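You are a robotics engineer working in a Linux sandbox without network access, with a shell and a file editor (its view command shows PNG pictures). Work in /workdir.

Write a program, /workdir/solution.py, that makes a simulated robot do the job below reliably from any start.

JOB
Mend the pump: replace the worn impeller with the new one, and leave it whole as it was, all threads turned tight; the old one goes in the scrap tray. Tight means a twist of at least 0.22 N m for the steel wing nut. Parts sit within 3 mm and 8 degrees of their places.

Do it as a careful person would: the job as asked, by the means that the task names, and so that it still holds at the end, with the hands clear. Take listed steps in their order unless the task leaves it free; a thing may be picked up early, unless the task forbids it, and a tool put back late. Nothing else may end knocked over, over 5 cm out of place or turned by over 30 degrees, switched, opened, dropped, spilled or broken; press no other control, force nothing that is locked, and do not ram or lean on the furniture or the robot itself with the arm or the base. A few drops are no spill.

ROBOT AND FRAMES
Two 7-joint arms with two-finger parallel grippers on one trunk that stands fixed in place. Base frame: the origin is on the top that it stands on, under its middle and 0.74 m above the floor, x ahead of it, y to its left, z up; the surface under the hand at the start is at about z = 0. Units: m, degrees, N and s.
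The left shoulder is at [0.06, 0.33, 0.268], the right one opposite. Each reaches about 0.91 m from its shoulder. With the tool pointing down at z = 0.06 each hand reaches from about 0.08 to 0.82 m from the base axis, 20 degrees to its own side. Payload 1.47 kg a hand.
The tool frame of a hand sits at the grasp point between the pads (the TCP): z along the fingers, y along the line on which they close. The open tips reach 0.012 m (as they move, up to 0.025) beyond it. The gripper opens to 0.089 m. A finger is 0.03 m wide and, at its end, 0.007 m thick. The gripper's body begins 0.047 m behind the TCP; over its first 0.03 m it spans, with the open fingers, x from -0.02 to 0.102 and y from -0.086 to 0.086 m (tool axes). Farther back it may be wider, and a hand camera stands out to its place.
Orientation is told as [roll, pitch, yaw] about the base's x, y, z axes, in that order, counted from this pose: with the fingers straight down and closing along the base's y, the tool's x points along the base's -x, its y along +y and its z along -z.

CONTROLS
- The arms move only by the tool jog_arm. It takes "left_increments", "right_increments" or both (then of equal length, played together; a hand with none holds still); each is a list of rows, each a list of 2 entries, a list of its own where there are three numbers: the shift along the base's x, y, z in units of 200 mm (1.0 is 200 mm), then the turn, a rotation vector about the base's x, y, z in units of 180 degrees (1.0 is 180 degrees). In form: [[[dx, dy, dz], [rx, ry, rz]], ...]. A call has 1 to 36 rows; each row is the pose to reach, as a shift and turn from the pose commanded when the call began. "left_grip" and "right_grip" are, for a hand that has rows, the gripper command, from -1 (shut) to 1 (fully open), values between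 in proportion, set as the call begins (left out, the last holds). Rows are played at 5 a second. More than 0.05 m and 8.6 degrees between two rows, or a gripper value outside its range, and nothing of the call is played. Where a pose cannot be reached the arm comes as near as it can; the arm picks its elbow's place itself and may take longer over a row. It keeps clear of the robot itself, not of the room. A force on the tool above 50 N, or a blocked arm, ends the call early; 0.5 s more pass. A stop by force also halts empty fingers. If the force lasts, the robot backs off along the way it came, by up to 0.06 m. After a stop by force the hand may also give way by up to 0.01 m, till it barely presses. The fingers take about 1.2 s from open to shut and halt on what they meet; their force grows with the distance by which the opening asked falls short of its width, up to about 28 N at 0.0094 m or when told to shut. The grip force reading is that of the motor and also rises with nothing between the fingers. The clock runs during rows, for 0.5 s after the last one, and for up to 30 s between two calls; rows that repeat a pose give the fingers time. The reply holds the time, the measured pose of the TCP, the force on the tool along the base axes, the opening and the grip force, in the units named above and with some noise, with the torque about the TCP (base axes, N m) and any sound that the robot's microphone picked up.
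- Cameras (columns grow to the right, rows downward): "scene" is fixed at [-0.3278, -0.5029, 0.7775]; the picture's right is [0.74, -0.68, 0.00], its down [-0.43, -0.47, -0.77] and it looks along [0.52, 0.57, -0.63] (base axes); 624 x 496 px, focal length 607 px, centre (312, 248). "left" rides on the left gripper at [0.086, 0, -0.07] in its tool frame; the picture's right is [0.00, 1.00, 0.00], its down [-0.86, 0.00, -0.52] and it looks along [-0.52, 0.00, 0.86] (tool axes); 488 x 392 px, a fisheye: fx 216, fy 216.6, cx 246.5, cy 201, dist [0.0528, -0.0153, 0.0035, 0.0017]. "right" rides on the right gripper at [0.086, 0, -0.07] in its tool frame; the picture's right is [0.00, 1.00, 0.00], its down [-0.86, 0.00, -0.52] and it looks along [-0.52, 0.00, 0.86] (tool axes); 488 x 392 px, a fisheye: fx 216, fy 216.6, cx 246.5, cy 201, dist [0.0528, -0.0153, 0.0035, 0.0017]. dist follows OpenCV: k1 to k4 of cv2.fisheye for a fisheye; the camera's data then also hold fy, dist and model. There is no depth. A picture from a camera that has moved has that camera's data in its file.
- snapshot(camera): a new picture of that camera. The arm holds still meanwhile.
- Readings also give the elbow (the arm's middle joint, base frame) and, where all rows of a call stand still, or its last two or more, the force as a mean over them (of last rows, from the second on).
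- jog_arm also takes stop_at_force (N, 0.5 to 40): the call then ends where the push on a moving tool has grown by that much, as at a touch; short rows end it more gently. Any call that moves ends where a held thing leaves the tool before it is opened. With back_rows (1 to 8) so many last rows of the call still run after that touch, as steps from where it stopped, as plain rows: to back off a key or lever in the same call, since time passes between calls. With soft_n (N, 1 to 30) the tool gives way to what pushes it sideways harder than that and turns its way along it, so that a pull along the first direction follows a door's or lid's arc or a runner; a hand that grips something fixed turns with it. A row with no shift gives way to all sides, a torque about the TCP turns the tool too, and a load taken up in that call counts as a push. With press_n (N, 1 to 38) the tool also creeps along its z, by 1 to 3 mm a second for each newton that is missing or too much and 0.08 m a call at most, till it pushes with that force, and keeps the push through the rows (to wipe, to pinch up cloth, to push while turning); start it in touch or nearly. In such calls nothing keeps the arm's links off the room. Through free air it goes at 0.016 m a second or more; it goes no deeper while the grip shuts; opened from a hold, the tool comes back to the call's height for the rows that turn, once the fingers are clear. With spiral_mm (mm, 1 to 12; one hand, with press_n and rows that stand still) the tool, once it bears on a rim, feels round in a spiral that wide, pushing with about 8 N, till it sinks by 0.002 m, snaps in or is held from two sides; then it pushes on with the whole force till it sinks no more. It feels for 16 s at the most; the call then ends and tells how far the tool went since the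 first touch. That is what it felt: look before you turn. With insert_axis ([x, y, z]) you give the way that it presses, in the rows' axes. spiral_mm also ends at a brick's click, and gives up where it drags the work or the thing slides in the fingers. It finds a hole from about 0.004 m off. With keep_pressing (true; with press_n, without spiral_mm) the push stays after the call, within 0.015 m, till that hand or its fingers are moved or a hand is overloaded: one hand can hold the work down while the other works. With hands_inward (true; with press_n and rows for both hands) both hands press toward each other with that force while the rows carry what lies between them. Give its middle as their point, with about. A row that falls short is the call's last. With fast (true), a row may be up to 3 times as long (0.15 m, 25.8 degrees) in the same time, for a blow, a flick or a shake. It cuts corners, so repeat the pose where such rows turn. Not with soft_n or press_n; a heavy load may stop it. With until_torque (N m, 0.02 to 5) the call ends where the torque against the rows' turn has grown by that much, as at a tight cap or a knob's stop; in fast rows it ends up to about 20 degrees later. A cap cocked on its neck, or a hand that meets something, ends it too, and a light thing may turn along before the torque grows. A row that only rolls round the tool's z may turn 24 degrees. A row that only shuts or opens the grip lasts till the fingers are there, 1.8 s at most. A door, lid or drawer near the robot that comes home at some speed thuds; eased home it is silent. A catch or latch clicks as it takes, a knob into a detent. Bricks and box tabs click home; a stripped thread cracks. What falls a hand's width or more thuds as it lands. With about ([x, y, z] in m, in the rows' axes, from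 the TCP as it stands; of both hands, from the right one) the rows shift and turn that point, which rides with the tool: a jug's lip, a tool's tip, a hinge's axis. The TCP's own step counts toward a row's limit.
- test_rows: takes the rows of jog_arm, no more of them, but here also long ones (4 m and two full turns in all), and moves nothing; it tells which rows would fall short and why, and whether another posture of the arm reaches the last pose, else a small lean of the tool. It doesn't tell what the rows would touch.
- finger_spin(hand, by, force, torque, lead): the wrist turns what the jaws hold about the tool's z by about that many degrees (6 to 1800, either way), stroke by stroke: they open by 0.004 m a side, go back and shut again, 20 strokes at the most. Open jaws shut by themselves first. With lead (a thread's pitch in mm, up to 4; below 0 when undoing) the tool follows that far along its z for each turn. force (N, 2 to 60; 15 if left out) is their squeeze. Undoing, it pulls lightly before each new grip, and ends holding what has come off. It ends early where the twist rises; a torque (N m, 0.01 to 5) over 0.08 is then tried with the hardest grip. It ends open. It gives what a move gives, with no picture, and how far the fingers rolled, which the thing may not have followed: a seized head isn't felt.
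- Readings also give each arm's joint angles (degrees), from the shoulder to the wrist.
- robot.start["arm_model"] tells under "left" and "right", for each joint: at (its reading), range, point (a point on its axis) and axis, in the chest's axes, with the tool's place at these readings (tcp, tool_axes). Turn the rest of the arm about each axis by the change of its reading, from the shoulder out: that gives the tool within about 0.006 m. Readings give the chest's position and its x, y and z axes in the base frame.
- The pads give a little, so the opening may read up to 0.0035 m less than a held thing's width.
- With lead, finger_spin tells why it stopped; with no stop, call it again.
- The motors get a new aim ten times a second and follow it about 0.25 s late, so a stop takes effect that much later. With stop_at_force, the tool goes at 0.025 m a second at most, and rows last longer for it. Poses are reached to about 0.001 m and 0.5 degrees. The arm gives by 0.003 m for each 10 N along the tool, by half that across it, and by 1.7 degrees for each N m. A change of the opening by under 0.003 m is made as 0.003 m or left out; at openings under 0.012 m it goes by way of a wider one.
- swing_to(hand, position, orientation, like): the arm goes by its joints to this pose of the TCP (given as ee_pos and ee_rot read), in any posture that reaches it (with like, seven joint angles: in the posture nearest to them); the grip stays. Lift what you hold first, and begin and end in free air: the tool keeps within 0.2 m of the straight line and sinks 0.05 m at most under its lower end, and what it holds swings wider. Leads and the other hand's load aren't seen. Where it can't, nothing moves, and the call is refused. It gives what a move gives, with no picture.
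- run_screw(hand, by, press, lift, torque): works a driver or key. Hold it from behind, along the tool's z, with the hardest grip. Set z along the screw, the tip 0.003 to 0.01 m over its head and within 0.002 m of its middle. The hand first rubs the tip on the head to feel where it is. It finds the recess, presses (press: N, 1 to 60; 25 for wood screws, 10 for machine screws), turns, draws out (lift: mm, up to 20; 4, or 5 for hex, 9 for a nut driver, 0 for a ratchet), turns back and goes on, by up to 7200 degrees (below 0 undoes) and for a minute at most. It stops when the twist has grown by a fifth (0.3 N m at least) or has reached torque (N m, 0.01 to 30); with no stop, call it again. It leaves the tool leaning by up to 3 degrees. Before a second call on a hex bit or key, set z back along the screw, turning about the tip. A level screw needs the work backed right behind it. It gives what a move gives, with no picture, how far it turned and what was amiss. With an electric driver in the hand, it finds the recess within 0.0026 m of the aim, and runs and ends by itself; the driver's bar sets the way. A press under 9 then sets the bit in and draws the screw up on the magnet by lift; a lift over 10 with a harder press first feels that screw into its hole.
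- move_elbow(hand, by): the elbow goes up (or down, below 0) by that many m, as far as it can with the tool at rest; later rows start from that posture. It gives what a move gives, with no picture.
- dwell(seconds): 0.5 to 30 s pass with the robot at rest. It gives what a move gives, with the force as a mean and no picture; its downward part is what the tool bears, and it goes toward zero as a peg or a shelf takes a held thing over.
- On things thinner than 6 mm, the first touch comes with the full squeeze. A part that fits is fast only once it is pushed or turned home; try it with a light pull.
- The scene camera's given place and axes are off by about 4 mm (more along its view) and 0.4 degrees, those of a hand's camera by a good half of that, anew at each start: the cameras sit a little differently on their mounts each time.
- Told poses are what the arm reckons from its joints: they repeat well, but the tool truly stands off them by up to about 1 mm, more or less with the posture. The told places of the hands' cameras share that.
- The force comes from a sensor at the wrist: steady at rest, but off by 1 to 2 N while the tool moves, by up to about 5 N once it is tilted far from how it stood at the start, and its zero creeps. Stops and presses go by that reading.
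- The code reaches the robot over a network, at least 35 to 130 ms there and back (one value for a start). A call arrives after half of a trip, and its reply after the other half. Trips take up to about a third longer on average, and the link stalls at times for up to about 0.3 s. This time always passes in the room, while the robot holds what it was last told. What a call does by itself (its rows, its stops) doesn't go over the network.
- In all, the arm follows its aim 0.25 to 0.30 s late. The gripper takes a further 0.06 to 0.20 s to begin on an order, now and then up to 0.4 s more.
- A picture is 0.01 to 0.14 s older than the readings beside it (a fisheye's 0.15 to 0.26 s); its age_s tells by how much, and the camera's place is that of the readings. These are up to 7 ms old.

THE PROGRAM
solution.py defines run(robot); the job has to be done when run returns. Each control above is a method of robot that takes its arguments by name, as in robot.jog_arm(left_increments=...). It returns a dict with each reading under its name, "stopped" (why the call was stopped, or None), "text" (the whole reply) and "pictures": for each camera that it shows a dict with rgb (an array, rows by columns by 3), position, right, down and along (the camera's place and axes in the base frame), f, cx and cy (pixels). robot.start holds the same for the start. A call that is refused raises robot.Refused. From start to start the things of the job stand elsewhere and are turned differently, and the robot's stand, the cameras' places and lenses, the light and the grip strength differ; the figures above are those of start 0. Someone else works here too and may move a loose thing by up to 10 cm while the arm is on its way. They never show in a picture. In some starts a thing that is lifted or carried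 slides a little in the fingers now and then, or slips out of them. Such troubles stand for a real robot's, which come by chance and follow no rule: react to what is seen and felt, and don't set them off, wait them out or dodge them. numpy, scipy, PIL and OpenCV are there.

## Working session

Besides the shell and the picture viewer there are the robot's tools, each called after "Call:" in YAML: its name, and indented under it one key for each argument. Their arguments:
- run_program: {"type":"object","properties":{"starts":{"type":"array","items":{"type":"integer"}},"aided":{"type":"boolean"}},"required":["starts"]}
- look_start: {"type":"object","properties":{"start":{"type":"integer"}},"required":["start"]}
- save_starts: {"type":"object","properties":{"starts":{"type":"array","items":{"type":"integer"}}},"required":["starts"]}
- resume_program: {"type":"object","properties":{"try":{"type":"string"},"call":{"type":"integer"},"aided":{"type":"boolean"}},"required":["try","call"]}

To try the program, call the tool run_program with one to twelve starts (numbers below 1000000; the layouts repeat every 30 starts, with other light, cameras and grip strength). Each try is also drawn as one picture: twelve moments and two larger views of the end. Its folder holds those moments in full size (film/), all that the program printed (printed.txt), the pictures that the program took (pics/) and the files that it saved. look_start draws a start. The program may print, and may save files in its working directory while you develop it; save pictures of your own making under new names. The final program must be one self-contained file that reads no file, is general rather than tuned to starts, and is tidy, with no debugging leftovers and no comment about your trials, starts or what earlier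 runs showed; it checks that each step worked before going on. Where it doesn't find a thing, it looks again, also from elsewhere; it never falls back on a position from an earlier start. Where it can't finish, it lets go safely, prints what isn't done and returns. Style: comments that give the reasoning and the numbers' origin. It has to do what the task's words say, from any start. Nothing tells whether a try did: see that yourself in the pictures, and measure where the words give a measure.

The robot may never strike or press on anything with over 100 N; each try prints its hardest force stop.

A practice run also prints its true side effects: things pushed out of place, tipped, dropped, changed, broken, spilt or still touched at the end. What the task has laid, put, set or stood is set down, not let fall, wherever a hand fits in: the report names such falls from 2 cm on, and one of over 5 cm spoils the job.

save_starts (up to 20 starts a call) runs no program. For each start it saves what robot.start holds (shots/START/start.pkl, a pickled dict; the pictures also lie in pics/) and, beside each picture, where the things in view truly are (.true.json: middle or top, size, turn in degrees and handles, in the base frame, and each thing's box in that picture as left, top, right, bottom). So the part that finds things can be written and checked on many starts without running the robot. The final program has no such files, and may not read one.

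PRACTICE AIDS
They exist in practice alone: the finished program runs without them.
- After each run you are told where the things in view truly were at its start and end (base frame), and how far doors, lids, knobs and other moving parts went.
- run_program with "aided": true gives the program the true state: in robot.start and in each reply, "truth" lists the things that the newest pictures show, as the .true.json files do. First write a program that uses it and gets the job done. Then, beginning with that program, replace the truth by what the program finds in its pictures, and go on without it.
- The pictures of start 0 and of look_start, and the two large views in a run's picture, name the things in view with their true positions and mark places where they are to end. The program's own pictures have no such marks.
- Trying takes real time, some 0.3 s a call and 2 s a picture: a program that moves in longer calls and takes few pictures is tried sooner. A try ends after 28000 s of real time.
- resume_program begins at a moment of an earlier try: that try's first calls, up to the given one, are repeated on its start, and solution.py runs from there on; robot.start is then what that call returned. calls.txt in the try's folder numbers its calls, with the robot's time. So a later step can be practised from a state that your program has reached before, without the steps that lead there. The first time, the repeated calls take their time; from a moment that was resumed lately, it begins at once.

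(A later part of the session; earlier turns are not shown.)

Call:
run_program:
  starts: [60,61,65,66,67,68,69,72,74,75,79,80]

```text
start 60: the program ran to its end; ended at 1436 s after 860 calls; force stops 0; side effects: none; picture: runs/046_start60/film.png
truly, at the start (base frame, m): pump gasket middle [0.175, 0.05, 0.101], turned -90.0 degrees; new impeller middle [0.053, -0.136, 0.013], turned 57.0 degrees; pump housing middle [0.184, 0.042, 0.129], turned -90.0 degrees; pump strainer middle [0.175, 0.05, 0.164], turned -90.0 degrees; steel wing nut middle [0.237, 0.05, 0.177], turned -90.0 degrees; steel wing nut middle [0.144, 0.104, 0.177], turned -90.0 degrees; steel wing nut middle [0.144, -0.004, 0.177], turned -90.0 degrees; scrap tray top [0.225, -0.113, 0.004], turned 84.0 degrees; pump leaflet middle [0.463, 0.07, 0.133], turned -92.0 degrees; scrap tray middle [0.225, -0.113, 0.014], turned -96.0 degrees; pump motor middle [0.175, 0.05, 0.088], turned -90.0 degrees
truly, at the end (base frame, m): pump gasket middle [0.175, 0.05, 0.101], turned -71.0 degrees; new impeller middle [0.175, 0.051, 0.125], turned 30.0 degrees; pump housing middle [0.184, 0.043, 0.129], turned -89.0 degrees; pump strainer middle [0.175, 0.051, 0.164], turned -89.0 degrees; steel wing nut middle [0.237, 0.052, 0.177], turned -61.0 degrees; steel wing nut middle [0.143, 0.104, 0.177], turned -37.0 degrees; steel wing nut middle [0.145, -0.003, 0.177], turned -41.0 degrees; worn impeller middle [0.225, -0.118, 0.017], turned -90.0 degrees; scrap tray top [0.225, -0.113, 0.004], turned 84.0 degrees; slide box middle [0.28, -0.46, 0.01], turned -94.0 degrees; scrap tray middle [0.225, -0.113, 0.014], turned -96.0 degrees
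truly, parts that move: green mailer left lid wing turns from 90 (shut) to 0 (open) degrees: 0 at the start, 0 to 0 on the way, 0 at the end; green mailer left back ear turns from 90 (shut) to 0 (open) degrees: 0 at the start, 0 to 0 on the way, 0 at the end; green mailer left inner wall turns from 90 (shut) to 0 (open) degrees: -0 at the start, -0 to -0 on the way, -0 at the end; green mailer tuck flap turns from 90 (shut) to 0 (open) degrees: -0 at the start, -0 to -0 on the way, -0 at the end; green mailer left wall top turns from 90 (shut) to 0 (open) degrees: -0 at the start, -0 to -0 on the way, -0 at the end; green mailer lid turns from 90 (shut) to 0 (open) degrees: -0 at the start, -0 to -0 on the way, -0 at the end; green mailer left outer wall turns from 90 (shut) to 0 (open) degrees: -0 at the start, -0 to -0 on the way, -0 at the end
The pump is mended.

start 61: the program ran to its end; ended at 1433 s after 885 calls; force stops 0; side effects: none; picture: runs/046_start61/film.png
truly, at the start (base frame, m): pump gasket middle [0.175, 0.05, 0.101], turned -90.0 degrees; new impeller middle [0.112, -0.127, 0.013], turned 46.0 degrees; pump housing middle [0.184, 0.042, 0.129], turned -90.0 degrees; pump strainer middle [0.175, 0.05, 0.164], turned -90.0 degrees; steel wing nut middle [0.237, 0.05, 0.177], turned -90.0 degrees; steel wing nut middle [0.144, 0.104, 0.177], turned -90.0 degrees; steel wing nut middle [0.144, -0.004, 0.177], turned -90.0 degrees; scrap tray top [0.245, -0.156, 0.004], turned 86.0 degrees; pump leaflet middle [0.416, 0.165, 0.133], turned -98.0 degrees
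truly, at the end (base frame, m): pump gasket middle [0.174, 0.051, 0.101], turned -90.0 degrees; new impeller middle [0.175, 0.05, 0.125], turned 31.0 degrees; pump housing middle [0.183, 0.042, 0.129], turned -90.0 degrees; pump strainer middle [0.175, 0.051, 0.164], turned -90.0 degrees; steel wing nut middle [0.237, 0.05, 0.177], turned -61.0 degrees; steel wing nut middle [0.144, 0.104, 0.177], turned -38.0 degrees; steel wing nut middle [0.144, -0.004, 0.177], turned -44.0 degrees; worn impeller middle [0.243, -0.162, 0.017], turned -90.0 degrees; scrap tray top [0.245, -0.156, 0.004], turned 86.0 degrees; slide box middle [0.28, -0.46, 0.01], turned -94.0 degrees; scrap tray middle [0.245, -0.156, 0.014], turned -94.0 degrees
truly, parts that move: green mailer left lid wing turns from 90 (shut) to 0 (open) degrees: 0 at the start, 0 to 0 on the way, 0 at the end; green mailer left back ear turns from 90 (shut) to 0 (open) degrees: 0 at the start, 0 to 0 on the way, 0 at the end; green mailer left inner wall turns from 90 (shut) to 0 (open) degrees: -0 at the start, -0 to -0 on the way, -0 at the end; green mailer left wall top turns from 90 (shut) to 0 (open) degrees: -0 at the start, -0 to -0 on the way, -0 at the end; green mailer tuck flap turns from 90 (shut) to 0 (open) degrees: -0 at the start, -0 to -0 on the way, -0 at the end; green mailer left outer wall turns from 90 (shut) to 0 (open) degrees: -0 at the start, -0 to -0 on the way, -0 at the end; green mailer lid turns from 90 (shut) to 0 (open) degrees: -0 at the start, -0 to -0 on the way, -0 at the end
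The pump is mended.

start 65: the program ran to its end; ended at 1542 s after 932 calls; force stops 0; side effects: none; picture: runs/046_start65/film.png
truly, at the start (base frame, m): pump gasket middle [0.175, 0.05, 0.101], turned -90.0 degrees; new impeller middle [0.09, -0.13, 0.013], turned -16.0 degrees; pump housing middle [0.184, 0.042, 0.129], turned -90.0 degrees; pump strainer middle [0.175, 0.05, 0.164], turned -90.0 degrees; steel wing nut middle [0.237, 0.05, 0.177], turned -90.0 degrees; steel wing nut middle [0.144, 0.104, 0.177], turned -90.0 degrees; steel wing nut middle [0.144, -0.004, 0.177], turned -90.0 degrees; scrap tray top [0.296, -0.148, 0.004], turned -76.0 degrees; pump leaflet middle [0.424, 0.188, 0.133], turned -104.0 degrees; pump motor middle [0.175, 0.05, 0.088], turned -90.0 degrees
truly, at the end (base frame, m): pump gasket middle [0.178, 0.051, 0.101], turned -90.0 degrees; new impeller middle [0.177, 0.051, 0.125], turned -28.0 degrees; pump housing middle [0.187, 0.043, 0.129], turned -90.0 degrees; pump strainer middle [0.178, 0.051, 0.164], turned -90.0 degrees; steel wing nut middle [0.239, 0.051, 0.177], turned -151.0 degrees; steel wing nut middle [0.146, 0.104, 0.177], turned -166.0 degrees; steel wing nut middle [0.146, -0.003, 0.177], turned -113.0 degrees; worn impeller middle [0.296, -0.15, 0.017], turned -90.0 degrees; scrap tray top [0.296, -0.148, 0.004], turned -76.0 degrees; slide box middle [0.28, -0.46, 0.01], turned -94.0 degrees; scrap tray middle [0.296, -0.148, 0.014], turned 104.0 degrees; pump leaflet middle [0.424, 0.188, 0.133], turned -104.0 degrees
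truly, parts that move: green mailer left lid wing turns from 90 (shut) to 0 (open) degrees: 0 at the start, 0 to 0 on the way, 0 at the end; green mailer left inner wall turns from 90 (shut) to 0 (open) degrees: -0 at the start, -0 to -0 on the way, -0 at the end; green mailer left back ear turns from 90 (shut) to 0 (open) degrees: 0 at the start, 0 to 0 on the way, 0 at the end; green mailer left wall top turns from 90 (shut) to 0 (open) degrees: -0 at the start, -0 to -0 on the way, -0 at the end; green mailer tuck flap turns from 90 (shut) to 0 (open) degrees: -0 at the start, -0 to -0 on the way, -0 at the end; green mailer lid turns from 90 (shut) to 0 (open) degrees: -0 at the start, -0 to -0 on the way, -0 at the end; green mailer left outer wall turns from 90 (shut) to 0 (open) degrees: -0 at the start, -0 to -0 on the way, -0 at the end
The pump is mended.

start 66: the program ran to its end; ended at 2181 s after 1577 calls; force stops 0; side effects: none; picture: runs/046_start66/film.png
truly, at the start (base frame, m): pump gasket middle [0.175, 0.05, 0.101], turned -90.0 degrees; new impeller middle [0.075, -0.113, 0.013], turned -45.0 degrees; pump housing middle [0.184, 0.042, 0.129], turned -90.0 degrees; pump strainer middle [0.175, 0.05, 0.164], turned -90.0 degrees; steel wing nut middle [0.237, 0.05, 0.177], turned -90.0 degrees; steel wing nut middle [0.144, 0.104, 0.177], turned -90.0 degrees; steel wing nut middle [0.144, -0.004, 0.177], turned -90.0 degrees; scrap tray top [0.363, -0.147, 0.004], turned 102.0 degrees; pump leaflet middle [0.426, 0.208, 0.133], turned -97.0 degrees; scrap tray middle [0.363, -0.147, 0.014], turned -78.0 degrees; pump motor middle [0.175, 0.05, 0.088], turned -90.0 degrees; slide box middle [0.28, -0.46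, 0.01], turned -94.0 degrees
truly, at the end (base frame, m): pump gasket middle [0.175, 0.051, 0.102], turned -90.0 degrees; new impeller middle [0.175, 0.051, 0.125], turned -29.0 degrees; pump housing middle [0.184, 0.043, 0.129], turned -90.0 degrees; pump strainer middle [0.175, 0.051, 0.164], turned -90.0 degrees; steel wing nut middle [0.237, 0.051, 0.178], turned -4.0 degrees; steel wing nut middle [0.144, 0.104, 0.178], turned 11.0 degrees; steel wing nut middle [0.169, -0.074, 0.007], turned -19.0 degrees; worn impeller middle [0.363, -0.149, 0.017], turned -88.0 degrees; scrap tray top [0.363, -0.147, 0.004], turned 102.0 degrees; slide box middle [0.28, -0.46, 0.01], turned -94.0 degrees; scrap tray middle [0.363, -0.147, 0.014], turned -78.0 degrees; pump leaflet middle [0.426, 0.208, 0.133], turned -97.0 degrees
truly, parts that move: green mailer left lid wing turns from 90 (shut) to 0 (open) degrees: 0 at the start, 0 to 0 on the way, 0 at the end; green mailer left inner wall turns from 90 (shut) to 0 (open) degrees: -0 at the start, -0 to -0 on the way, -0 at the end; green mailer left back ear turns from 90 (shut) to 0 (open) degrees: 0 at the start, 0 to 0 on the way, 0 at the end; green mailer left outer wall turns from 90 (shut) to 0 (open) degrees: -0 at the start, -0 to -0 on the way, -0 at the end; green mailer tuck flap turns from 90 (shut) to 0 (open) degrees: -0 at the start, -0 to -0 on the way, -0 at the end; green mailer lid turns from 90 (shut) to 0 (open) degrees: -0 at the start, -0 to -0 on the way, -0 at the end; green mailer left wall top turns from 90 (shut) to 0 (open) degrees: -0 at the start, -0 to -0 on the way, -0 at the end; green mailer back wall turns from 90 (shut) to 0 (open) degrees: -0 at the start, -0 to -0 on the way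, -0 at the end
Trouble: the worn impeller slipped out of the fingers
Trouble: the wear ring slipped out of the fingers
Trouble: the third wing nut slipped out of the fingers
Trouble: the third wing nut is not to be found
Trouble: the third wing nut is not to be found
Trouble: the third wing nut is not to be found
Trouble: the third wing nut is not to be found
Trouble: the third wing nut is not to be found
Not done: put on the third wing nut; tighten the first wing nut to 0.1 N m; tighten the second wing nut to 0.1 N m; tighten the third wing nut to 0.1 N m; tighten the first wing nut to 0.25 N m; tighten the second wing nut to 0.25 N m; tighten the third wing nut to 0.25 N m; tighten the first wing nut to 0.4 N m; tighten the second wing nut to 0.4 N m; tighten the third wing nut to 0.4 N m; tighten the first wing nut to 0.4 N m; tighten the second wing nut to 0.4 N m; tighten the third wing nut to 0.4 N m; see that the worn impeller is still in the tray.

start 67: the program ran to its end; ended at 1415 s after 899 calls; force stops 0; side effects: none; picture: runs/046_start67/film.png
truly, at the start (base frame, m): pump gasket middle [0.175, 0.05, 0.101], turned -90.0 degrees; new impeller middle [0.14, -0.128, 0.013], turned -86.0 degrees; pump housing middle [0.184, 0.042, 0.129], turned -90.0 degrees; pump strainer middle [0.175, 0.05, 0.164], turned -90.0 degrees; steel wing nut middle [0.237, 0.05, 0.177], turned -90.0 degrees; steel wing nut middle [0.144, 0.104, 0.177], turned -90.0 degrees; steel wing nut middle [0.144, -0.004, 0.177], turned -90.0 degrees; scrap tray top [0.344, -0.168, 0.004], turned 127.0 degrees; pump leaflet middle [0.429, 0.17, 0.133], turned -83.0 degrees; pump motor middle [0.175, 0.05, 0.088], turned -90.0 degrees; scrap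 tray middle [0.344, -0.168, 0.014], turned -53.0 degrees
truly, at the end (base frame, m): pump gasket middle [0.178, 0.05, 0.101], turned -89.0 degrees; new impeller middle [0.177, 0.05, 0.125], turned -89.0 degrees; pump housing middle [0.187, 0.042, 0.129], turned -89.0 degrees; pump strainer middle [0.177, 0.05, 0.164], turned -89.0 degrees; steel wing nut middle [0.239, 0.051, 0.177], turned -156.0 degrees; steel wing nut middle [0.145, 0.103, 0.177], turned -52.0 degrees; steel wing nut middle [0.147, -0.004, 0.177], turned -87.0 degrees; worn impeller middle [0.347, -0.171, 0.017], turned -89.0 degrees; scrap tray top [0.344, -0.168, 0.004], turned 127.0 degrees; scrap tray middle [0.344, -0.168, 0.014], turned -53.0 degrees; slide box middle [0.28, -0.46, 0.01], turned -94.0 degrees
truly, parts that move: green mailer left inner wall turns from 90 (shut) to 0 (open) degrees: -0 at the start, -0 to -0 on the way, -0 at the end; green mailer left lid wing turns from 90 (shut) to 0 (open) degrees: 0 at the start, 0 to 0 on the way, 0 at the end; green mailer tuck flap turns from 90 (shut) to 0 (open) degrees: -0 at the start, -0 to -0 on the way, -0 at the end; green mailer left back ear turns from 90 (shut) to 0 (open) degrees: 0 at the start, 0 to 0 on the way, 0 at the end; green mailer lid turns from 90 (shut) to 0 (open) degrees: -0 at the start, -0 to -0 on the way, -0 at the end; green mailer left wall top turns from 90 (shut) to 0 (open) degrees: -0 at the start, -0 to -0 on the way, -0 at the end; green mailer left outer wall turns from 90 (shut) to 0 (open) degrees: -0 at the start, -0 to -0 on the way, -0 at the end
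The pump is mended.

start 68: the program ran to its end; ended at 610 s after 387 calls; force stops 0; side effects: none; picture: runs/046_start68/film.png
truly, at the start (base frame, m): pump gasket middle [0.175, 0.05, 0.101], turned -90.0 degrees; new impeller middle [0.025, -0.128, 0.013], turned 94.0 degrees; pump housing middle [0.184, 0.042, 0.129], turned -90.0 degrees; pump strainer middle [0.175, 0.05, 0.164], turned -90.0 degrees; steel wing nut middle [0.237, 0.05, 0.177], turned -90.0 degrees; steel wing nut middle [0.144, 0.104, 0.177], turned -90.0 degrees; steel wing nut middle [0.144, -0.004, 0.177], turned -90.0 degrees; scrap tray top [0.201, -0.137, 0.004], turned 79.0 degrees; pump leaflet middle [0.445, 0.149, 0.133], turned -75.0 degrees
truly, at the end (base frame, m): pump gasket middle [0.175, 0.051, 0.102], turned -90.0 degrees; new impeller middle [0.025, -0.128, 0.013], turned 94.0 degrees; pump housing middle [0.184, 0.042, 0.129], turned -90.0 degrees; pump strainer middle [0.18, 0.049, 0.176], turned -98.0 degrees; steel wing nut middle [0.311, -0.059, 0.01], turned -99.0 degrees; steel wing nut middle [0.401, -0.339, 0.01], turned -163.0 degrees; steel wing nut middle [0.501, -0.28, 0.01], turned -159.0 degrees; scrap tray top [0.201, -0.137, 0.004], turned 79.0 degrees; slide box middle [0.28, -0.46, 0.01], turned -94.0 degrees; scrap tray middle [0.201, -0.137, 0.014], turned -101.0 degrees
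truly, parts that move: green mailer left lid wing turns from 90 (shut) to 0 (open) degrees: 0 at the start, 0 to 0 on the way, 0 at the end; green mailer left back ear turns from 90 (shut) to 0 (open) degrees: 0 at the start, 0 to 0 on the way, 0 at the end; green mailer left inner wall turns from 90 (shut) to 0 (open) degrees: -0 at the start, -0 to -0 on the way, -0 at the end; green mailer left wall top turns from 90 (shut) to 0 (open) degrees: -0 at the start, -0 to -0 on the way, -0 at the end; green mailer tuck flap turns from 90 (shut) to 0 (open) degrees: -0 at the start, -0 to -0 on the way, -0 at the end; green mailer left outer wall turns from 90 (shut) to 0 (open) degrees: -0 at the start, -0 to -0 on the way, -0 at the end
Trouble: the strainer slipped out of the fingers
Trouble: the wear ring is not to be seen on the pump
Trouble: the wear ring is not to be seen on the pump
Trouble: the wear ring is not to be seen on the pump
Trouble: the wear ring is not to be seen on the pump
Trouble: the wear ring is not to be seen on the pump
Not done: take off the strainer; take off the wear ring; take off the housing; take off the impeller cap; put the worn impeller in the tray; see that the shaft is bare; put on the new impeller; put on the impeller cap; put on the housing; have the gasket under the housing; put on the wear ring; put on the strainer; put on the first wing nut; put on the second wing nut; put on the third wing nut; tighten the first wing nut to 0.1 N m; tighten the second wing nut to 0.1 N m; tighten the third wing nut to 0.1 N m; tighten the first wing nut to 0.25 N m; tighten the second wing nut to 0.25 N m; tighten the third wing nut to 0.25 N m; tighten the first wing nut to 0.4 N m; tighten the second wing nut to 0.4 N m; tighten the third wing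 nut to 0.4 N m; tighten the first wing nut to 0.4 N m; tighten the second wing nut to 0.4 N m; tighten the third wing nut to 0.4 N m; see that the worn impeller is still in the tray.

start 69: the program ran to its end; ended at 1430 s after 889 calls; force stops 0; side effects: none; picture: runs/046_start69/film.png
truly, at the start (base frame, m): pump gasket middle [0.175, 0.0, 0.101], turned -90.0 degrees; new impeller middle [0.035, -0.194, 0.013], turned 74.0 degrees; pump housing middle [0.184, -0.008, 0.129], turned -90.0 degrees; pump strainer middle [0.175, 0.0, 0.164], turned -90.0 degrees; steel wing nut middle [0.237, 0.0, 0.177], turned -90.0 degrees; steel wing nut middle [0.144, 0.054, 0.177], turned -90.0 degrees; steel wing nut middle [0.144, -0.054, 0.177], turned -90.0 degrees; scrap tray top [0.251, -0.216, 0.004], turned 178.0 degrees; pump leaflet middle [0.431, 0.14, 0.133], turned -73.0 degrees; pump motor middle [0.175, 0.0, 0.088], turned -90.0 degrees; slide box middle [0.28, -0.51, 0.01], turned -94.0 degrees
truly, at the end (base frame, m): pump gasket middle [0.176, 0.001, 0.101], turned -89.0 degrees; pump housing middle [0.185, -0.007, 0.129], turned -89.0 degrees; pump strainer middle [0.175, 0.001, 0.164], turned -89.0 degrees; steel wing nut middle [0.237, 0.0, 0.177], turned -60.0 degrees; steel wing nut middle [0.144, 0.054, 0.177], turned -41.0 degrees; steel wing nut middle [0.144, -0.053, 0.177], turned -46.0 degrees; worn impeller middle [0.253, -0.217, 0.017], turned -87.0 degrees; scrap tray top [0.251, -0.216, 0.004], turned 178.0 degrees; scrap tray middle [0.251, -0.216, 0.014], turned -2.0 degrees; slide box middle [0.28, -0.51, 0.01], turned -94.0 degrees
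truly, parts that move: green mailer left lid wing turns from 90 (shut) to 0 (open) degrees: 0 at the start, 0 to 0 on the way, 0 at the end; green mailer left inner wall turns from 90 (shut) to 0 (open) degrees: -0 at the start, -0 to -0 on the way, -0 at the end; green mailer left wall top turns from 90 (shut) to 0 (open) degrees: -0 at the start, -0 to -0 on the way, -0 at the end; green mailer left outer wall turns from 90 (shut) to 0 (open) degrees: -0 at the start, -0 to -0 on the way, -0 at the end; green mailer tuck flap turns from 90 (shut) to 0 (open) degrees: -0 at the start, -0 to -0 on the way, -0 at the end; green mailer left back ear turns from 90 (shut) to 0 (open) degrees: 0 at the start, 0 to 0 on the way, 0 at the end
The pump is mended.

start 72: the program ran to its end; ended at 1490 s after 962 calls; force stops 0; side effects: none; picture: runs/046_start72/film.png
truly, at the start (base frame, m): pump gasket middle [0.175, 0.05, 0.101], turned -90.0 degrees; new impeller middle [0.062, -0.186, 0.013], turned -139.0 degrees; pump housing middle [0.184, 0.042, 0.129], turned -90.0 degrees; pump strainer middle [0.175, 0.05, 0.164], turned -90.0 degrees; steel wing nut middle [0.237, 0.05, 0.177], turned -90.0 degrees; steel wing nut middle [0.144, 0.104, 0.177], turned -90.0 degrees; steel wing nut middle [0.144, -0.004, 0.177], turned -90.0 degrees; scrap tray top [0.216, -0.182, 0.004], turned 99.0 degrees; pump leaflet middle [0.476, -0.014, 0.133], turned -89.0 degrees; pump motor middle [0.175, 0.05, 0.088], turned -90.0 degrees
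truly, at the end (base frame, m): pump gasket middle [0.177, 0.051, 0.101], turned -91.0 degrees; new impeller middle [0.177, 0.051, 0.125], turned -152.0 degrees; pump housing middle [0.186, 0.043, 0.129], turned -91.0 degrees; pump strainer middle [0.177, 0.051, 0.164], turned -91.0 degrees; steel wing nut middle [0.239, 0.049, 0.176], turned -144.0 degrees; steel wing nut middle [0.147, 0.105, 0.176], turned 53.0 degrees; steel wing nut middle [0.144, -0.002, 0.176], turned -106.0 degrees; worn impeller middle [0.215, -0.184, 0.017], turned -90.0 degrees; scrap tray top [0.216, -0.182, 0.004], turned 99.0 degrees; slide box middle [0.28, -0.46, 0.01], turned -94.0 degrees; pump leaflet middle [0.476, -0.014, 0.133], turned -89.0 degrees; scrap tray middle [0.216, -0.182, 0.014], turned -81.0 degrees
truly, parts that move: green mailer left lid wing turns from 90 (shut) to 0 (open) degrees: 0 at the start, 0 to 0 on the way, 0 at the end; green mailer tuck flap turns from 90 (shut) to 0 (open) degrees: -0 at the start, -0 to -0 on the way, -0 at the end; green mailer left back ear turns from 90 (shut) to 0 (open) degrees: 0 at the start, 0 to 0 on the way, 0 at the end; green mailer lid turns from 90 (shut) to 0 (open) degrees: -0 at the start, -0 to -0 on the way, -0 at the end; green mailer left inner wall turns from 90 (shut) to 0 (open) degrees: -0 at the start, -0 to -0 on the way, -0 at the end; green mailer left wall top turns from 90 (shut) to 0 (open) degrees: -0 at the start, -0 to -0 on the way, -0 at the end; green mailer left outer wall turns from 90 (shut) to 0 (open) degrees: -0 at the start, -0 to -0 on the way, -0 at the end
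Trouble: the strainer does not go on
Trouble: the second wing nut slipped out of the fingers
The pump is mended.

start 74: the program ran to its end; ended at 1767 s after 1051 calls; force stops 0; side effects: none; picture: runs/046_start74/film.png
truly, at the start (base frame, m): pump gasket middle [0.175, 0.1, 0.101], turned -90.0 degrees; new impeller middle [0.05, -0.149, 0.013], turned -1.0 degrees; pump housing middle [0.184, 0.092, 0.129], turned -90.0 degrees; pump strainer middle [0.175, 0.1, 0.164], turned -90.0 degrees; steel wing nut middle [0.237, 0.1, 0.177], turned -90.0 degrees; steel wing nut middle [0.144, 0.154, 0.177], turned -90.0 degrees; steel wing nut middle [0.144, 0.046, 0.177], turned -90.0 degrees; scrap tray top [0.183, -0.075, 0.004], turned 72.0 degrees; pump leaflet middle [0.47, 0.088, 0.133], turned -76.0 degrees; pump motor middle [0.175, 0.1, 0.088], turned -90.0 degrees; scrap tray middle [0.183, -0.075, 0.014], turned -108.0 degrees
truly, at the end (base frame, m): pump gasket middle [0.177, 0.101, 0.101], turned -90.0 degrees; new impeller middle [0.176, 0.101, 0.125], turned 27.0 degrees; pump housing middle [0.186, 0.093, 0.129], turned -90.0 degrees; pump strainer middle [0.176, 0.101, 0.164], turned -90.0 degrees; steel wing nut middle [0.238, 0.101, 0.176], turned -48.0 degrees; steel wing nut middle [0.145, 0.154, 0.176], turned -143.0 degrees; steel wing nut middle [0.145, 0.047, 0.176], turned -160.0 degrees; worn impeller middle [0.181, -0.076, 0.017], turned -88.0 degrees; scrap tray top [0.183, -0.075, 0.004], turned 72.0 degrees; slide box middle [0.28, -0.41, 0.01], turned -94.0 degrees; mailer leaflet middle [0.534, -0.66, 0.133], turned -90.0 degrees; green mailer left lid wing middle [0.274, -0.564, 0.002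], turned to 0.0 degrees (shut 90.0, open 0.0)
truly, parts that move: green mailer left lid wing turns from 90 (shut) to 0 (open) degrees: 0 at the start, 0 to 0 on the way, 0 at the end; green mailer left inner wall turns from 90 (shut) to 0 (open) degrees: -0 at the start, -0 to -0 on the way, -0 at the end; green mailer left outer wall turns from 90 (shut) to 0 (open) degrees: -0 at the start, -0 to -0 on the way, -0 at the end; green mailer left back ear turns from 90 (shut) to 0 (open) degrees: 0 at the start, 0 to 0 on the way, 0 at the end; green mailer tuck flap turns from 90 (shut) to 0 (open) degrees: -0 at the start, -0 to -0 on the way, -0 at the end; green mailer lid turns from 90 (shut) to 0 (open) degrees: -0 at the start, -0 to -0 on the way, -0 at the end; green mailer left wall top turns from 90 (shut) to 0 (open) degrees: -0 at the start, -0 to -0 on the way, -0 at the end
Trouble: the first wing nut slipped out of the fingers
Trouble: the first wing nut slipped out of the fingers
Trouble: the new impeller does not go on
The pump is mended.

start 75: the program ran to its end; ended at 1389 s after 868 calls; force stops 0; side effects: none; picture: runs/046_start75/film.png
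truly, at the start (base frame, m): pump gasket middle [0.175, 0.05, 0.101], turned -90.0 degrees; new impeller middle [0.108, -0.153, 0.013], turned -16.0 degrees; pump housing middle [0.184, 0.042, 0.129], turned -90.0 degrees; pump strainer middle [0.175, 0.05, 0.164], turned -90.0 degrees; steel wing nut middle [0.237, 0.05, 0.177], turned -90.0 degrees; steel wing nut middle [0.144, 0.104, 0.177], turned -90.0 degrees; steel wing nut middle [0.144, -0.004, 0.177], turned -90.0 degrees; scrap tray top [0.276, -0.145, 0.004], turned 55.0 degrees; pump leaflet middle [0.451, 0.199, 0.133], turned -95.0 degrees; scrap tray middle [0.276, -0.145, 0.014], turned -125.0 degrees; pump motor middle [0.175, 0.05, 0.088], turned -90.0 degrees; slide box middle [0.28, -0.46, 0.01], turned -94.0 degrees
truly, at the end (base frame, m): pump gasket middle [0.176, 0.05, 0.101], turned -90.0 degrees; new impeller middle [0.176, 0.05, 0.125], turned -31.0 degrees; pump housing middle [0.185, 0.042, 0.129], turned -90.0 degrees; pump strainer middle [0.176, 0.05, 0.164], turned -90.0 degrees; steel wing nut middle [0.238, 0.05, 0.177], turned -111.0 degrees; steel wing nut middle [0.145, 0.104, 0.177], turned -37.0 degrees; steel wing nut middle [0.144, -0.003, 0.177], turned -42.0 degrees; worn impeller middle [0.273, -0.15, 0.017], turned -89.0 degrees; scrap tray top [0.276, -0.145, 0.004], turned 55.0 degrees; slide box middle [0.28, -0.46, 0.01], turned -94.0 degrees; scrap tray middle [0.276, -0.145, 0.014], turned -125.0 degrees; pump leaflet middle [0.451, 0.199, 0.133], turned -95.0 degrees
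truly, parts that move: green mailer left lid wing turns from 90 (shut) to 0 (open) degrees: 0 at the start, 0 to 0 on the way, 0 at the end; green mailer left back ear turns from 90 (shut) to 0 (open) degrees: 0 at the start, 0 to 0 on the way, 0 at the end; green mailer left inner wall turns from 90 (shut) to 0 (open) degrees: -0 at the start, -0 to -0 on the way, -0 at the end; green mailer left wall top turns from 90 (shut) to 0 (open) degrees: -0 at the start, -0 to -0 on the way, -0 at the end; green mailer tuck flap turns from 90 (shut) to 0 (open) degrees: -0 at the start, -0 to -0 on the way, -0 at the end; green mailer left outer wall turns from 90 (shut) to 0 (open) degrees: -0 at the start, -0 to -0 on the way, -0 at the end; green mailer lid turns from 90 (shut) to 0 (open) degrees: -0 at the start, -0 to -0 on the way, -0 at the end
The pump is mended.

start 79: the program ran to its end; ended at 1376 s after 914 calls; force stops 0; side effects: none; picture: runs/046_start79/film.png
truly, at the start (base frame, m): pump gasket middle [0.175, 0.05, 0.101], turned -90.0 degrees; new impeller middle [0.053, -0.215, 0.013], turned 27.0 degrees; pump housing middle [0.184, 0.042, 0.129], turned -90.0 degrees; pump strainer middle [0.175, 0.05, 0.164], turned -90.0 degrees; steel wing nut middle [0.237, 0.05, 0.177], turned -90.0 degrees; steel wing nut middle [0.144, 0.104, 0.177], turned -90.0 degrees; steel wing nut middle [0.144, -0.004, 0.177], turned -90.0 degrees; scrap tray top [0.251, -0.164, 0.004], turned -63.0 degrees; pump leaflet middle [0.502, 0.128, 0.133], turned -83.0 degrees; pump motor middle [0.175, 0.05, 0.088], turned -90.0 degrees; scrap tray middle [0.251, -0.164, 0.014], turned 117.0 degrees
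truly, at the end (base frame, m): pump gasket middle [0.176, 0.05, 0.101], turned -90.0 degrees; new impeller middle [0.175, 0.05, 0.125], turned 30.0 degrees; pump housing middle [0.185, 0.043, 0.129], turned -90.0 degrees; pump strainer middle [0.175, 0.05, 0.164], turned -90.0 degrees; steel wing nut middle [0.237, 0.05, 0.176], turned -143.0 degrees; steel wing nut middle [0.144, 0.104, 0.176], turned -131.0 degrees; steel wing nut middle [0.144, -0.004, 0.176], turned -129.0 degrees; worn impeller middle [0.256, -0.168, 0.017], turned -90.0 degrees; scrap tray top [0.251, -0.164, 0.004], turned -63.0 degrees; slide box middle [0.28, -0.46, 0.01], turned -94.0 degrees; scrap tray middle [0.251, -0.164, 0.014], turned 117.0 degrees
truly, parts that move: green mailer left inner wall turns from 90 (shut) to 0 (open) degrees: -0 at the start, -0 to -0 on the way, -0 at the end; green mailer left lid wing turns from 90 (shut) to 0 (open) degrees: 0 at the start, 0 to 0 on the way, 0 at the end; green mailer left wall top turns from 90 (shut) to 0 (open) degrees: -0 at the start, -0 to -0 on the way, -0 at the end; green mailer left back ear turns from 90 (shut) to 0 (open) degrees: 0 at the start, 0 to 0 on the way, 0 at the end; green mailer left outer wall turns from 90 (shut) to 0 (open) degrees: -0 at the start, -0 to -0 on the way, -0 at the end; green mailer tuck flap turns from 90 (shut) to 0 (open) degrees: -0 at the start, -0 to -0 on the way, -0 at the end
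The pump is mended.

start 80: the program ran to its end; ended at 1462 s after 943 calls; force stops 0; side effects: none; picture: runs/046_start80/film.png
truly, at the start (base frame, m): pump gasket middle [0.175, 0.05, 0.101], turned -90.0 degrees; new impeller middle [0.025, -0.197, 0.013], turned 113.0 degrees; pump housing middle [0.184, 0.042, 0.129], turned -90.0 degrees; pump strainer middle [0.175, 0.05, 0.164], turned -90.0 degrees; steel wing nut middle [0.237, 0.05, 0.177], turned -90.0 degrees; steel wing nut middle [0.144, 0.104, 0.177], turned -90.0 degrees; steel wing nut middle [0.144, -0.004, 0.177], turned -90.0 degrees; scrap tray top [0.167, -0.139, 0.004], turned 70.0 degrees; pump leaflet middle [0.413, 0.203, 0.133], turned -101.0 degrees; pump motor middle [0.175, 0.05, 0.088], turned -90.0 degrees
truly, at the end (base frame, m): pump gasket middle [0.176, 0.053, 0.101], turned -89.0 degrees; new impeller middle [0.176, 0.053, 0.125], turned 90.0 degrees; pump housing middle [0.185, 0.046, 0.129], turned -90.0 degrees; pump strainer middle [0.175, 0.053, 0.164], turned -89.0 degrees; steel wing nut middle [0.238, 0.053, 0.176], turned 141.0 degrees; steel wing nut middle [0.144, 0.106, 0.176], turned 155.0 degrees; steel wing nut middle [0.145, -0.001, 0.176], turned -131.0 degrees; worn impeller middle [0.165, -0.139, 0.017], turned -89.0 degrees; scrap tray top [0.167, -0.139, 0.004], turned 70.0 degrees; slide box middle [0.28, -0.46, 0.01], turned -94.0 degrees; pump leaflet middle [0.413, 0.203, 0.133], turned -101.0 degrees
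truly, parts that move: green mailer left lid wing turns from 90 (shut) to 0 (open) degrees: 0 at the start, 0 to 0 on the way, 0 at the end; green mailer left inner wall turns from 90 (shut) to 0 (open) degrees: -0 at the start, -0 to -0 on the way, -0 at the end; green mailer left back ear turns from 90 (shut) to 0 (open) degrees: 0 at the start, 0 to 0 on the way, 0 at the end; green mailer left wall top turns from 90 (shut) to 0 (open) degrees: -0 at the start, -0 to -0 on the way, -0 at the end; green mailer left outer wall turns from 90 (shut) to 0 (open) degrees: -0 at the start, -0 to -0 on the way, -0 at the end
Trouble: the fingers shut to 0.0 m, not on the new impeller
The pump is mended.
```

```bash
cd /workdir; cat dev/sl.py | head -30; for r in 20 32 37 43; do python dev/sl.py $r 2>/dev/null | cut -c1-230; done; ls runs/046_start68/pics | tail -20 | tr '\n' ' '
```

```text
from D import *
import sys
# per carry: change of the held part's place in the hand
for run in map(int,sys.argv[1:]):
  for d in sorted(glob.glob(f'/workdir/runs/{run:03d}_start*')):
    s=int(d.split('start')[1]); L=load(run,s); o=[]; held=None; n=0
    for i,e in enumerate(L):
        if 'right_ee_pos' not in e: continue
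        p=np.array(e['right_ee_pos']); g=e['args'].get('right_grip')
        def rel(name):
            ts=[t for t in e.get('truth') or [] if 'centre' in t and (name is None and t['name'] not in('pump motor','scrap tray') and ('gasket' in t['name'])==(e['right_grip_width']<0.0125) or t['name']==name)]
            if not ts: return None
            t=min(ts,key=lambda t:np.linalg.norm(np.array(t['centre'])-p+[0,0,0.022])); return t['name'],t['foot_top_z'][0]-p[2],t['tilt']
        if g==-1: held=rel(None) if e['right_grip_width']>0.005 else None; t0=e['time']; z0=p[2]; lifted=False; flagged=False
        elif g is not None: held=None
        elif held:
            if not lifted and p[2]>z0+0.015: lifted=True; n+=1
            if 'left the tool' in ' '.join(e['text']): o.append(('OUT',held[0][-8:],i,n,round(e['time']-t0,1),round(p[2],2))); held=None; continue
            r=rel(held[0])
            if r and not flagged and abs(r[1]-held[1])>0.0028 and abs(e['right_wrist_force'][2])<2.5: o.append(('slid',held[0][-8:],i,n,round((r[1]-held[1])*1e3,1),r[2])); flagged=True
    print(run,s,n,o)
20 1 17 [('OUT', 'wing nut', 181, 2, 8.7, np.float64(0.31)), ('slid', 'ller cap', 380, 7, np.float64(-82.0), 0)]
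20 15 6 [('slid', 'ller cap', 327, 6, np.float64(-84.5), 0)]
20 17 16 [('slid', 'ller cap', 318, 6, np.float64(-82.8), 0), ('slid', 'ear ring', 516, 12, np.float64(4.2), 0)]
20 18 15 [('slid', 'ller cap', 320, 6, np.float64(-83.3), 0), ('OUT', ' housing', 445, 11, 1.9, np.float64(0.27))]
20 2 16 [('slid', 'ller cap', 325, 6, np.float64(-82.7), 0)]
20 21 17 [('slid', 'ller cap', 329, 6, np.float64(88.1), 0)]
20 23 16 [('slid', 'ller cap', 321, 6, np.float64(-83.8), 0)]
20 24 17 [('slid', 'ller cap', 323, 6, np.float64(-82.8), 0), ('slid', 'strainer', 536, 13, np.float64(-15.3), 10)]
20 25 13 [('slid', 'ller cap', 318, 6, np.float64(-82.3), 0)]
20 27 16 [('slid', 'ller cap', 314, 6, np.float64(-82.6), 0)]
20 29 15 [('slid', 'ller cap', 318, 6, np.float64(-82.9), 0)]
20 3 16 [('slid', 'ller cap', 326, 6, np.float64(-84.1), 0)]
32 1 16 [('slid', 'ller cap', 331, 6, np.float64(-82.2), 0)]
32 15 16 [('slid', 'ller cap', 338, 6, np.float64(-82.6), 0)]
32 18 18 [('slid', 'ller cap', 322, 6, np.float64(-83.0), 0), ('OUT', 'ear ring', 479, 12, 2.1, np.float64(0.27)), ('OUT', 'ear ring', 501, 13, 2.4, np.float64(0.3))]
32 25 16 [('slid', 'ller cap', 322, 6, np.float64(-83.4), 0)]
32 27 16 [('slid', 'ller cap', 323, 6, np.float64(-83.7), 0)]
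32 29 23 [('slid', 'ller cap', 313, 6, np.float64(-82.4), 0), ('slid', 'ller cap', 488, 12, np.float64(-83.2), 0)]
32 30 17 [('slid', 'ller cap', 338, 6, np.float64(-82.5), 0), ('OUT', 'wing nut', 539, 14, 3.9, np.float64(0.31))]
32 34 10 [('slid', 'ller cap', 321, 6, np.float64(-82.6), 0)]
32 35 17 [('slid', 'ller cap', 331, 6, np.float64(-83.0), 0), ('OUT', ' housing', 460, 11, 1.3, np.float64(0.19)), ('slid', 'ear ring', 511, 13, np.float64(-4.5), 7)]
32 36 16 [('slid', 'ller cap', 317, 6, np.float64(-82.6), 0)]
32 38 16 [('slid', 'ller cap', 329, 6, np.float64(-82.6), 0)]
32 40 8 [('slid', 'ller cap', 318, 6, np.float64(-81.7), 0)]
37 37 16 [('slid', 'ller cap', 324, 6, np.float64(-83.7), 0)]
37 39 16 [('slid', 'ller cap', 320, 6, np.float64(-82.1), 0)]
37 41 2 [('OUT', 'wing nut', 181, 2, 8.7, np.float64(0.31))]
37 42 16 [('slid', 'strainer', 284, 4, np.float64(-4.7), 0), ('slid', 'ller cap', 325, 6, np.float64(-83.8), 0)]
37 43 17 [('slid', 'ller cap', 334, 6, np.float64(-83.1), 0), ('OUT', 'impeller', 520, 9, 1.2, np.float64(0.17))]
37 44 17 [('slid', 'ller cap', 332, 6, np.float64(87.4), 0), ('slid', 'strainer', 517, 13, np.float64(-4.5), 0)]
37 46 23 [('slid', 'ller cap', 326, 6, np.float64(-83.4), 0), ('slid', 'ller cap', 502, 12, np.float64(-83.0), 0), ('slid', 'strainer', 733, 20, np.float64(-5.4), 1)]
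37 49 16 [('slid', 'ller cap', 329, 6, np.float64(-83.1), 0)]
37 50 16 [('slid', 'ller cap', 327, 6, np.float64(-83.5), 0)]
37 52 17 [('OUT', 'ller cap', 328, 6, 2.1, np.float64(0.2)), ('slid', 'ller cap', 341, 7, np.float64(-83.4), 0)]
37 56 16 [('slid', 'ller cap', 331, 6, np.float64(-83.1), 0)]
37 58 16 []
43 62 16 [('slid', 'ller cap', 330, 6, np.float64(-82.5), 0)]
43 63 16 [('slid', 'ller cap', 325, 6, np.float64(-83.6), 0)]
43 64 17 [('OUT', 'strainer', 284, 4, 2.7, np.float64(0.32)), ('slid', 'ller cap', 342, 7, np.float64(-81.6), 0)]
43 70 17 [('slid', 'ller cap', 319, 6, np.float64(-83.0), 0)]
43 71 17 [('slid', 'ller cap', 322, 6, np.float64(-84.1), 0), ('OUT', 'ear ring', 509, 12, 2.1, np.float64(0.28))]
43 73 16 [('slid', 'ller cap', 344, 6, np.float64(-84.1), 0)]
43 76 16 [('slid', 'ller cap', 320, 6, np.float64(-83.6), 0)]
43 77 16 [('slid', 'ller cap', 318, 6, np.float64(-83.5), 0)]
43 78 16 [('slid', 'ller cap', 321, 6, np.float64(-83.0), 0)]
43 81 16 [('slid', 'ller cap', 320, 6, np.float64(-83.2), 0)]
43 83 16 [('slid', 'ller cap', 316, 6, np.float64(-82.3), 0), ('slid', 'ear ring', 489, 12, np.float64(-2.9), 3)]
43 84 16 [('slid', 'strainer', 280, 4, np.float64(-5.2), 0), ('slid', 'ller cap', 322, 6, np.float64(-84.2), 0)]
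400_right.json 400_right.png 404_right.json 404_right.png 408_right.json 408_right.png 411_right.json 411_right.png 416_right.json 416_right.png 419_right.json 419_right.png 422_right.json 422_right.png 426_right.json 426_right.png 430_right.json 430_right.png 433_right.json 433_right.png 
```

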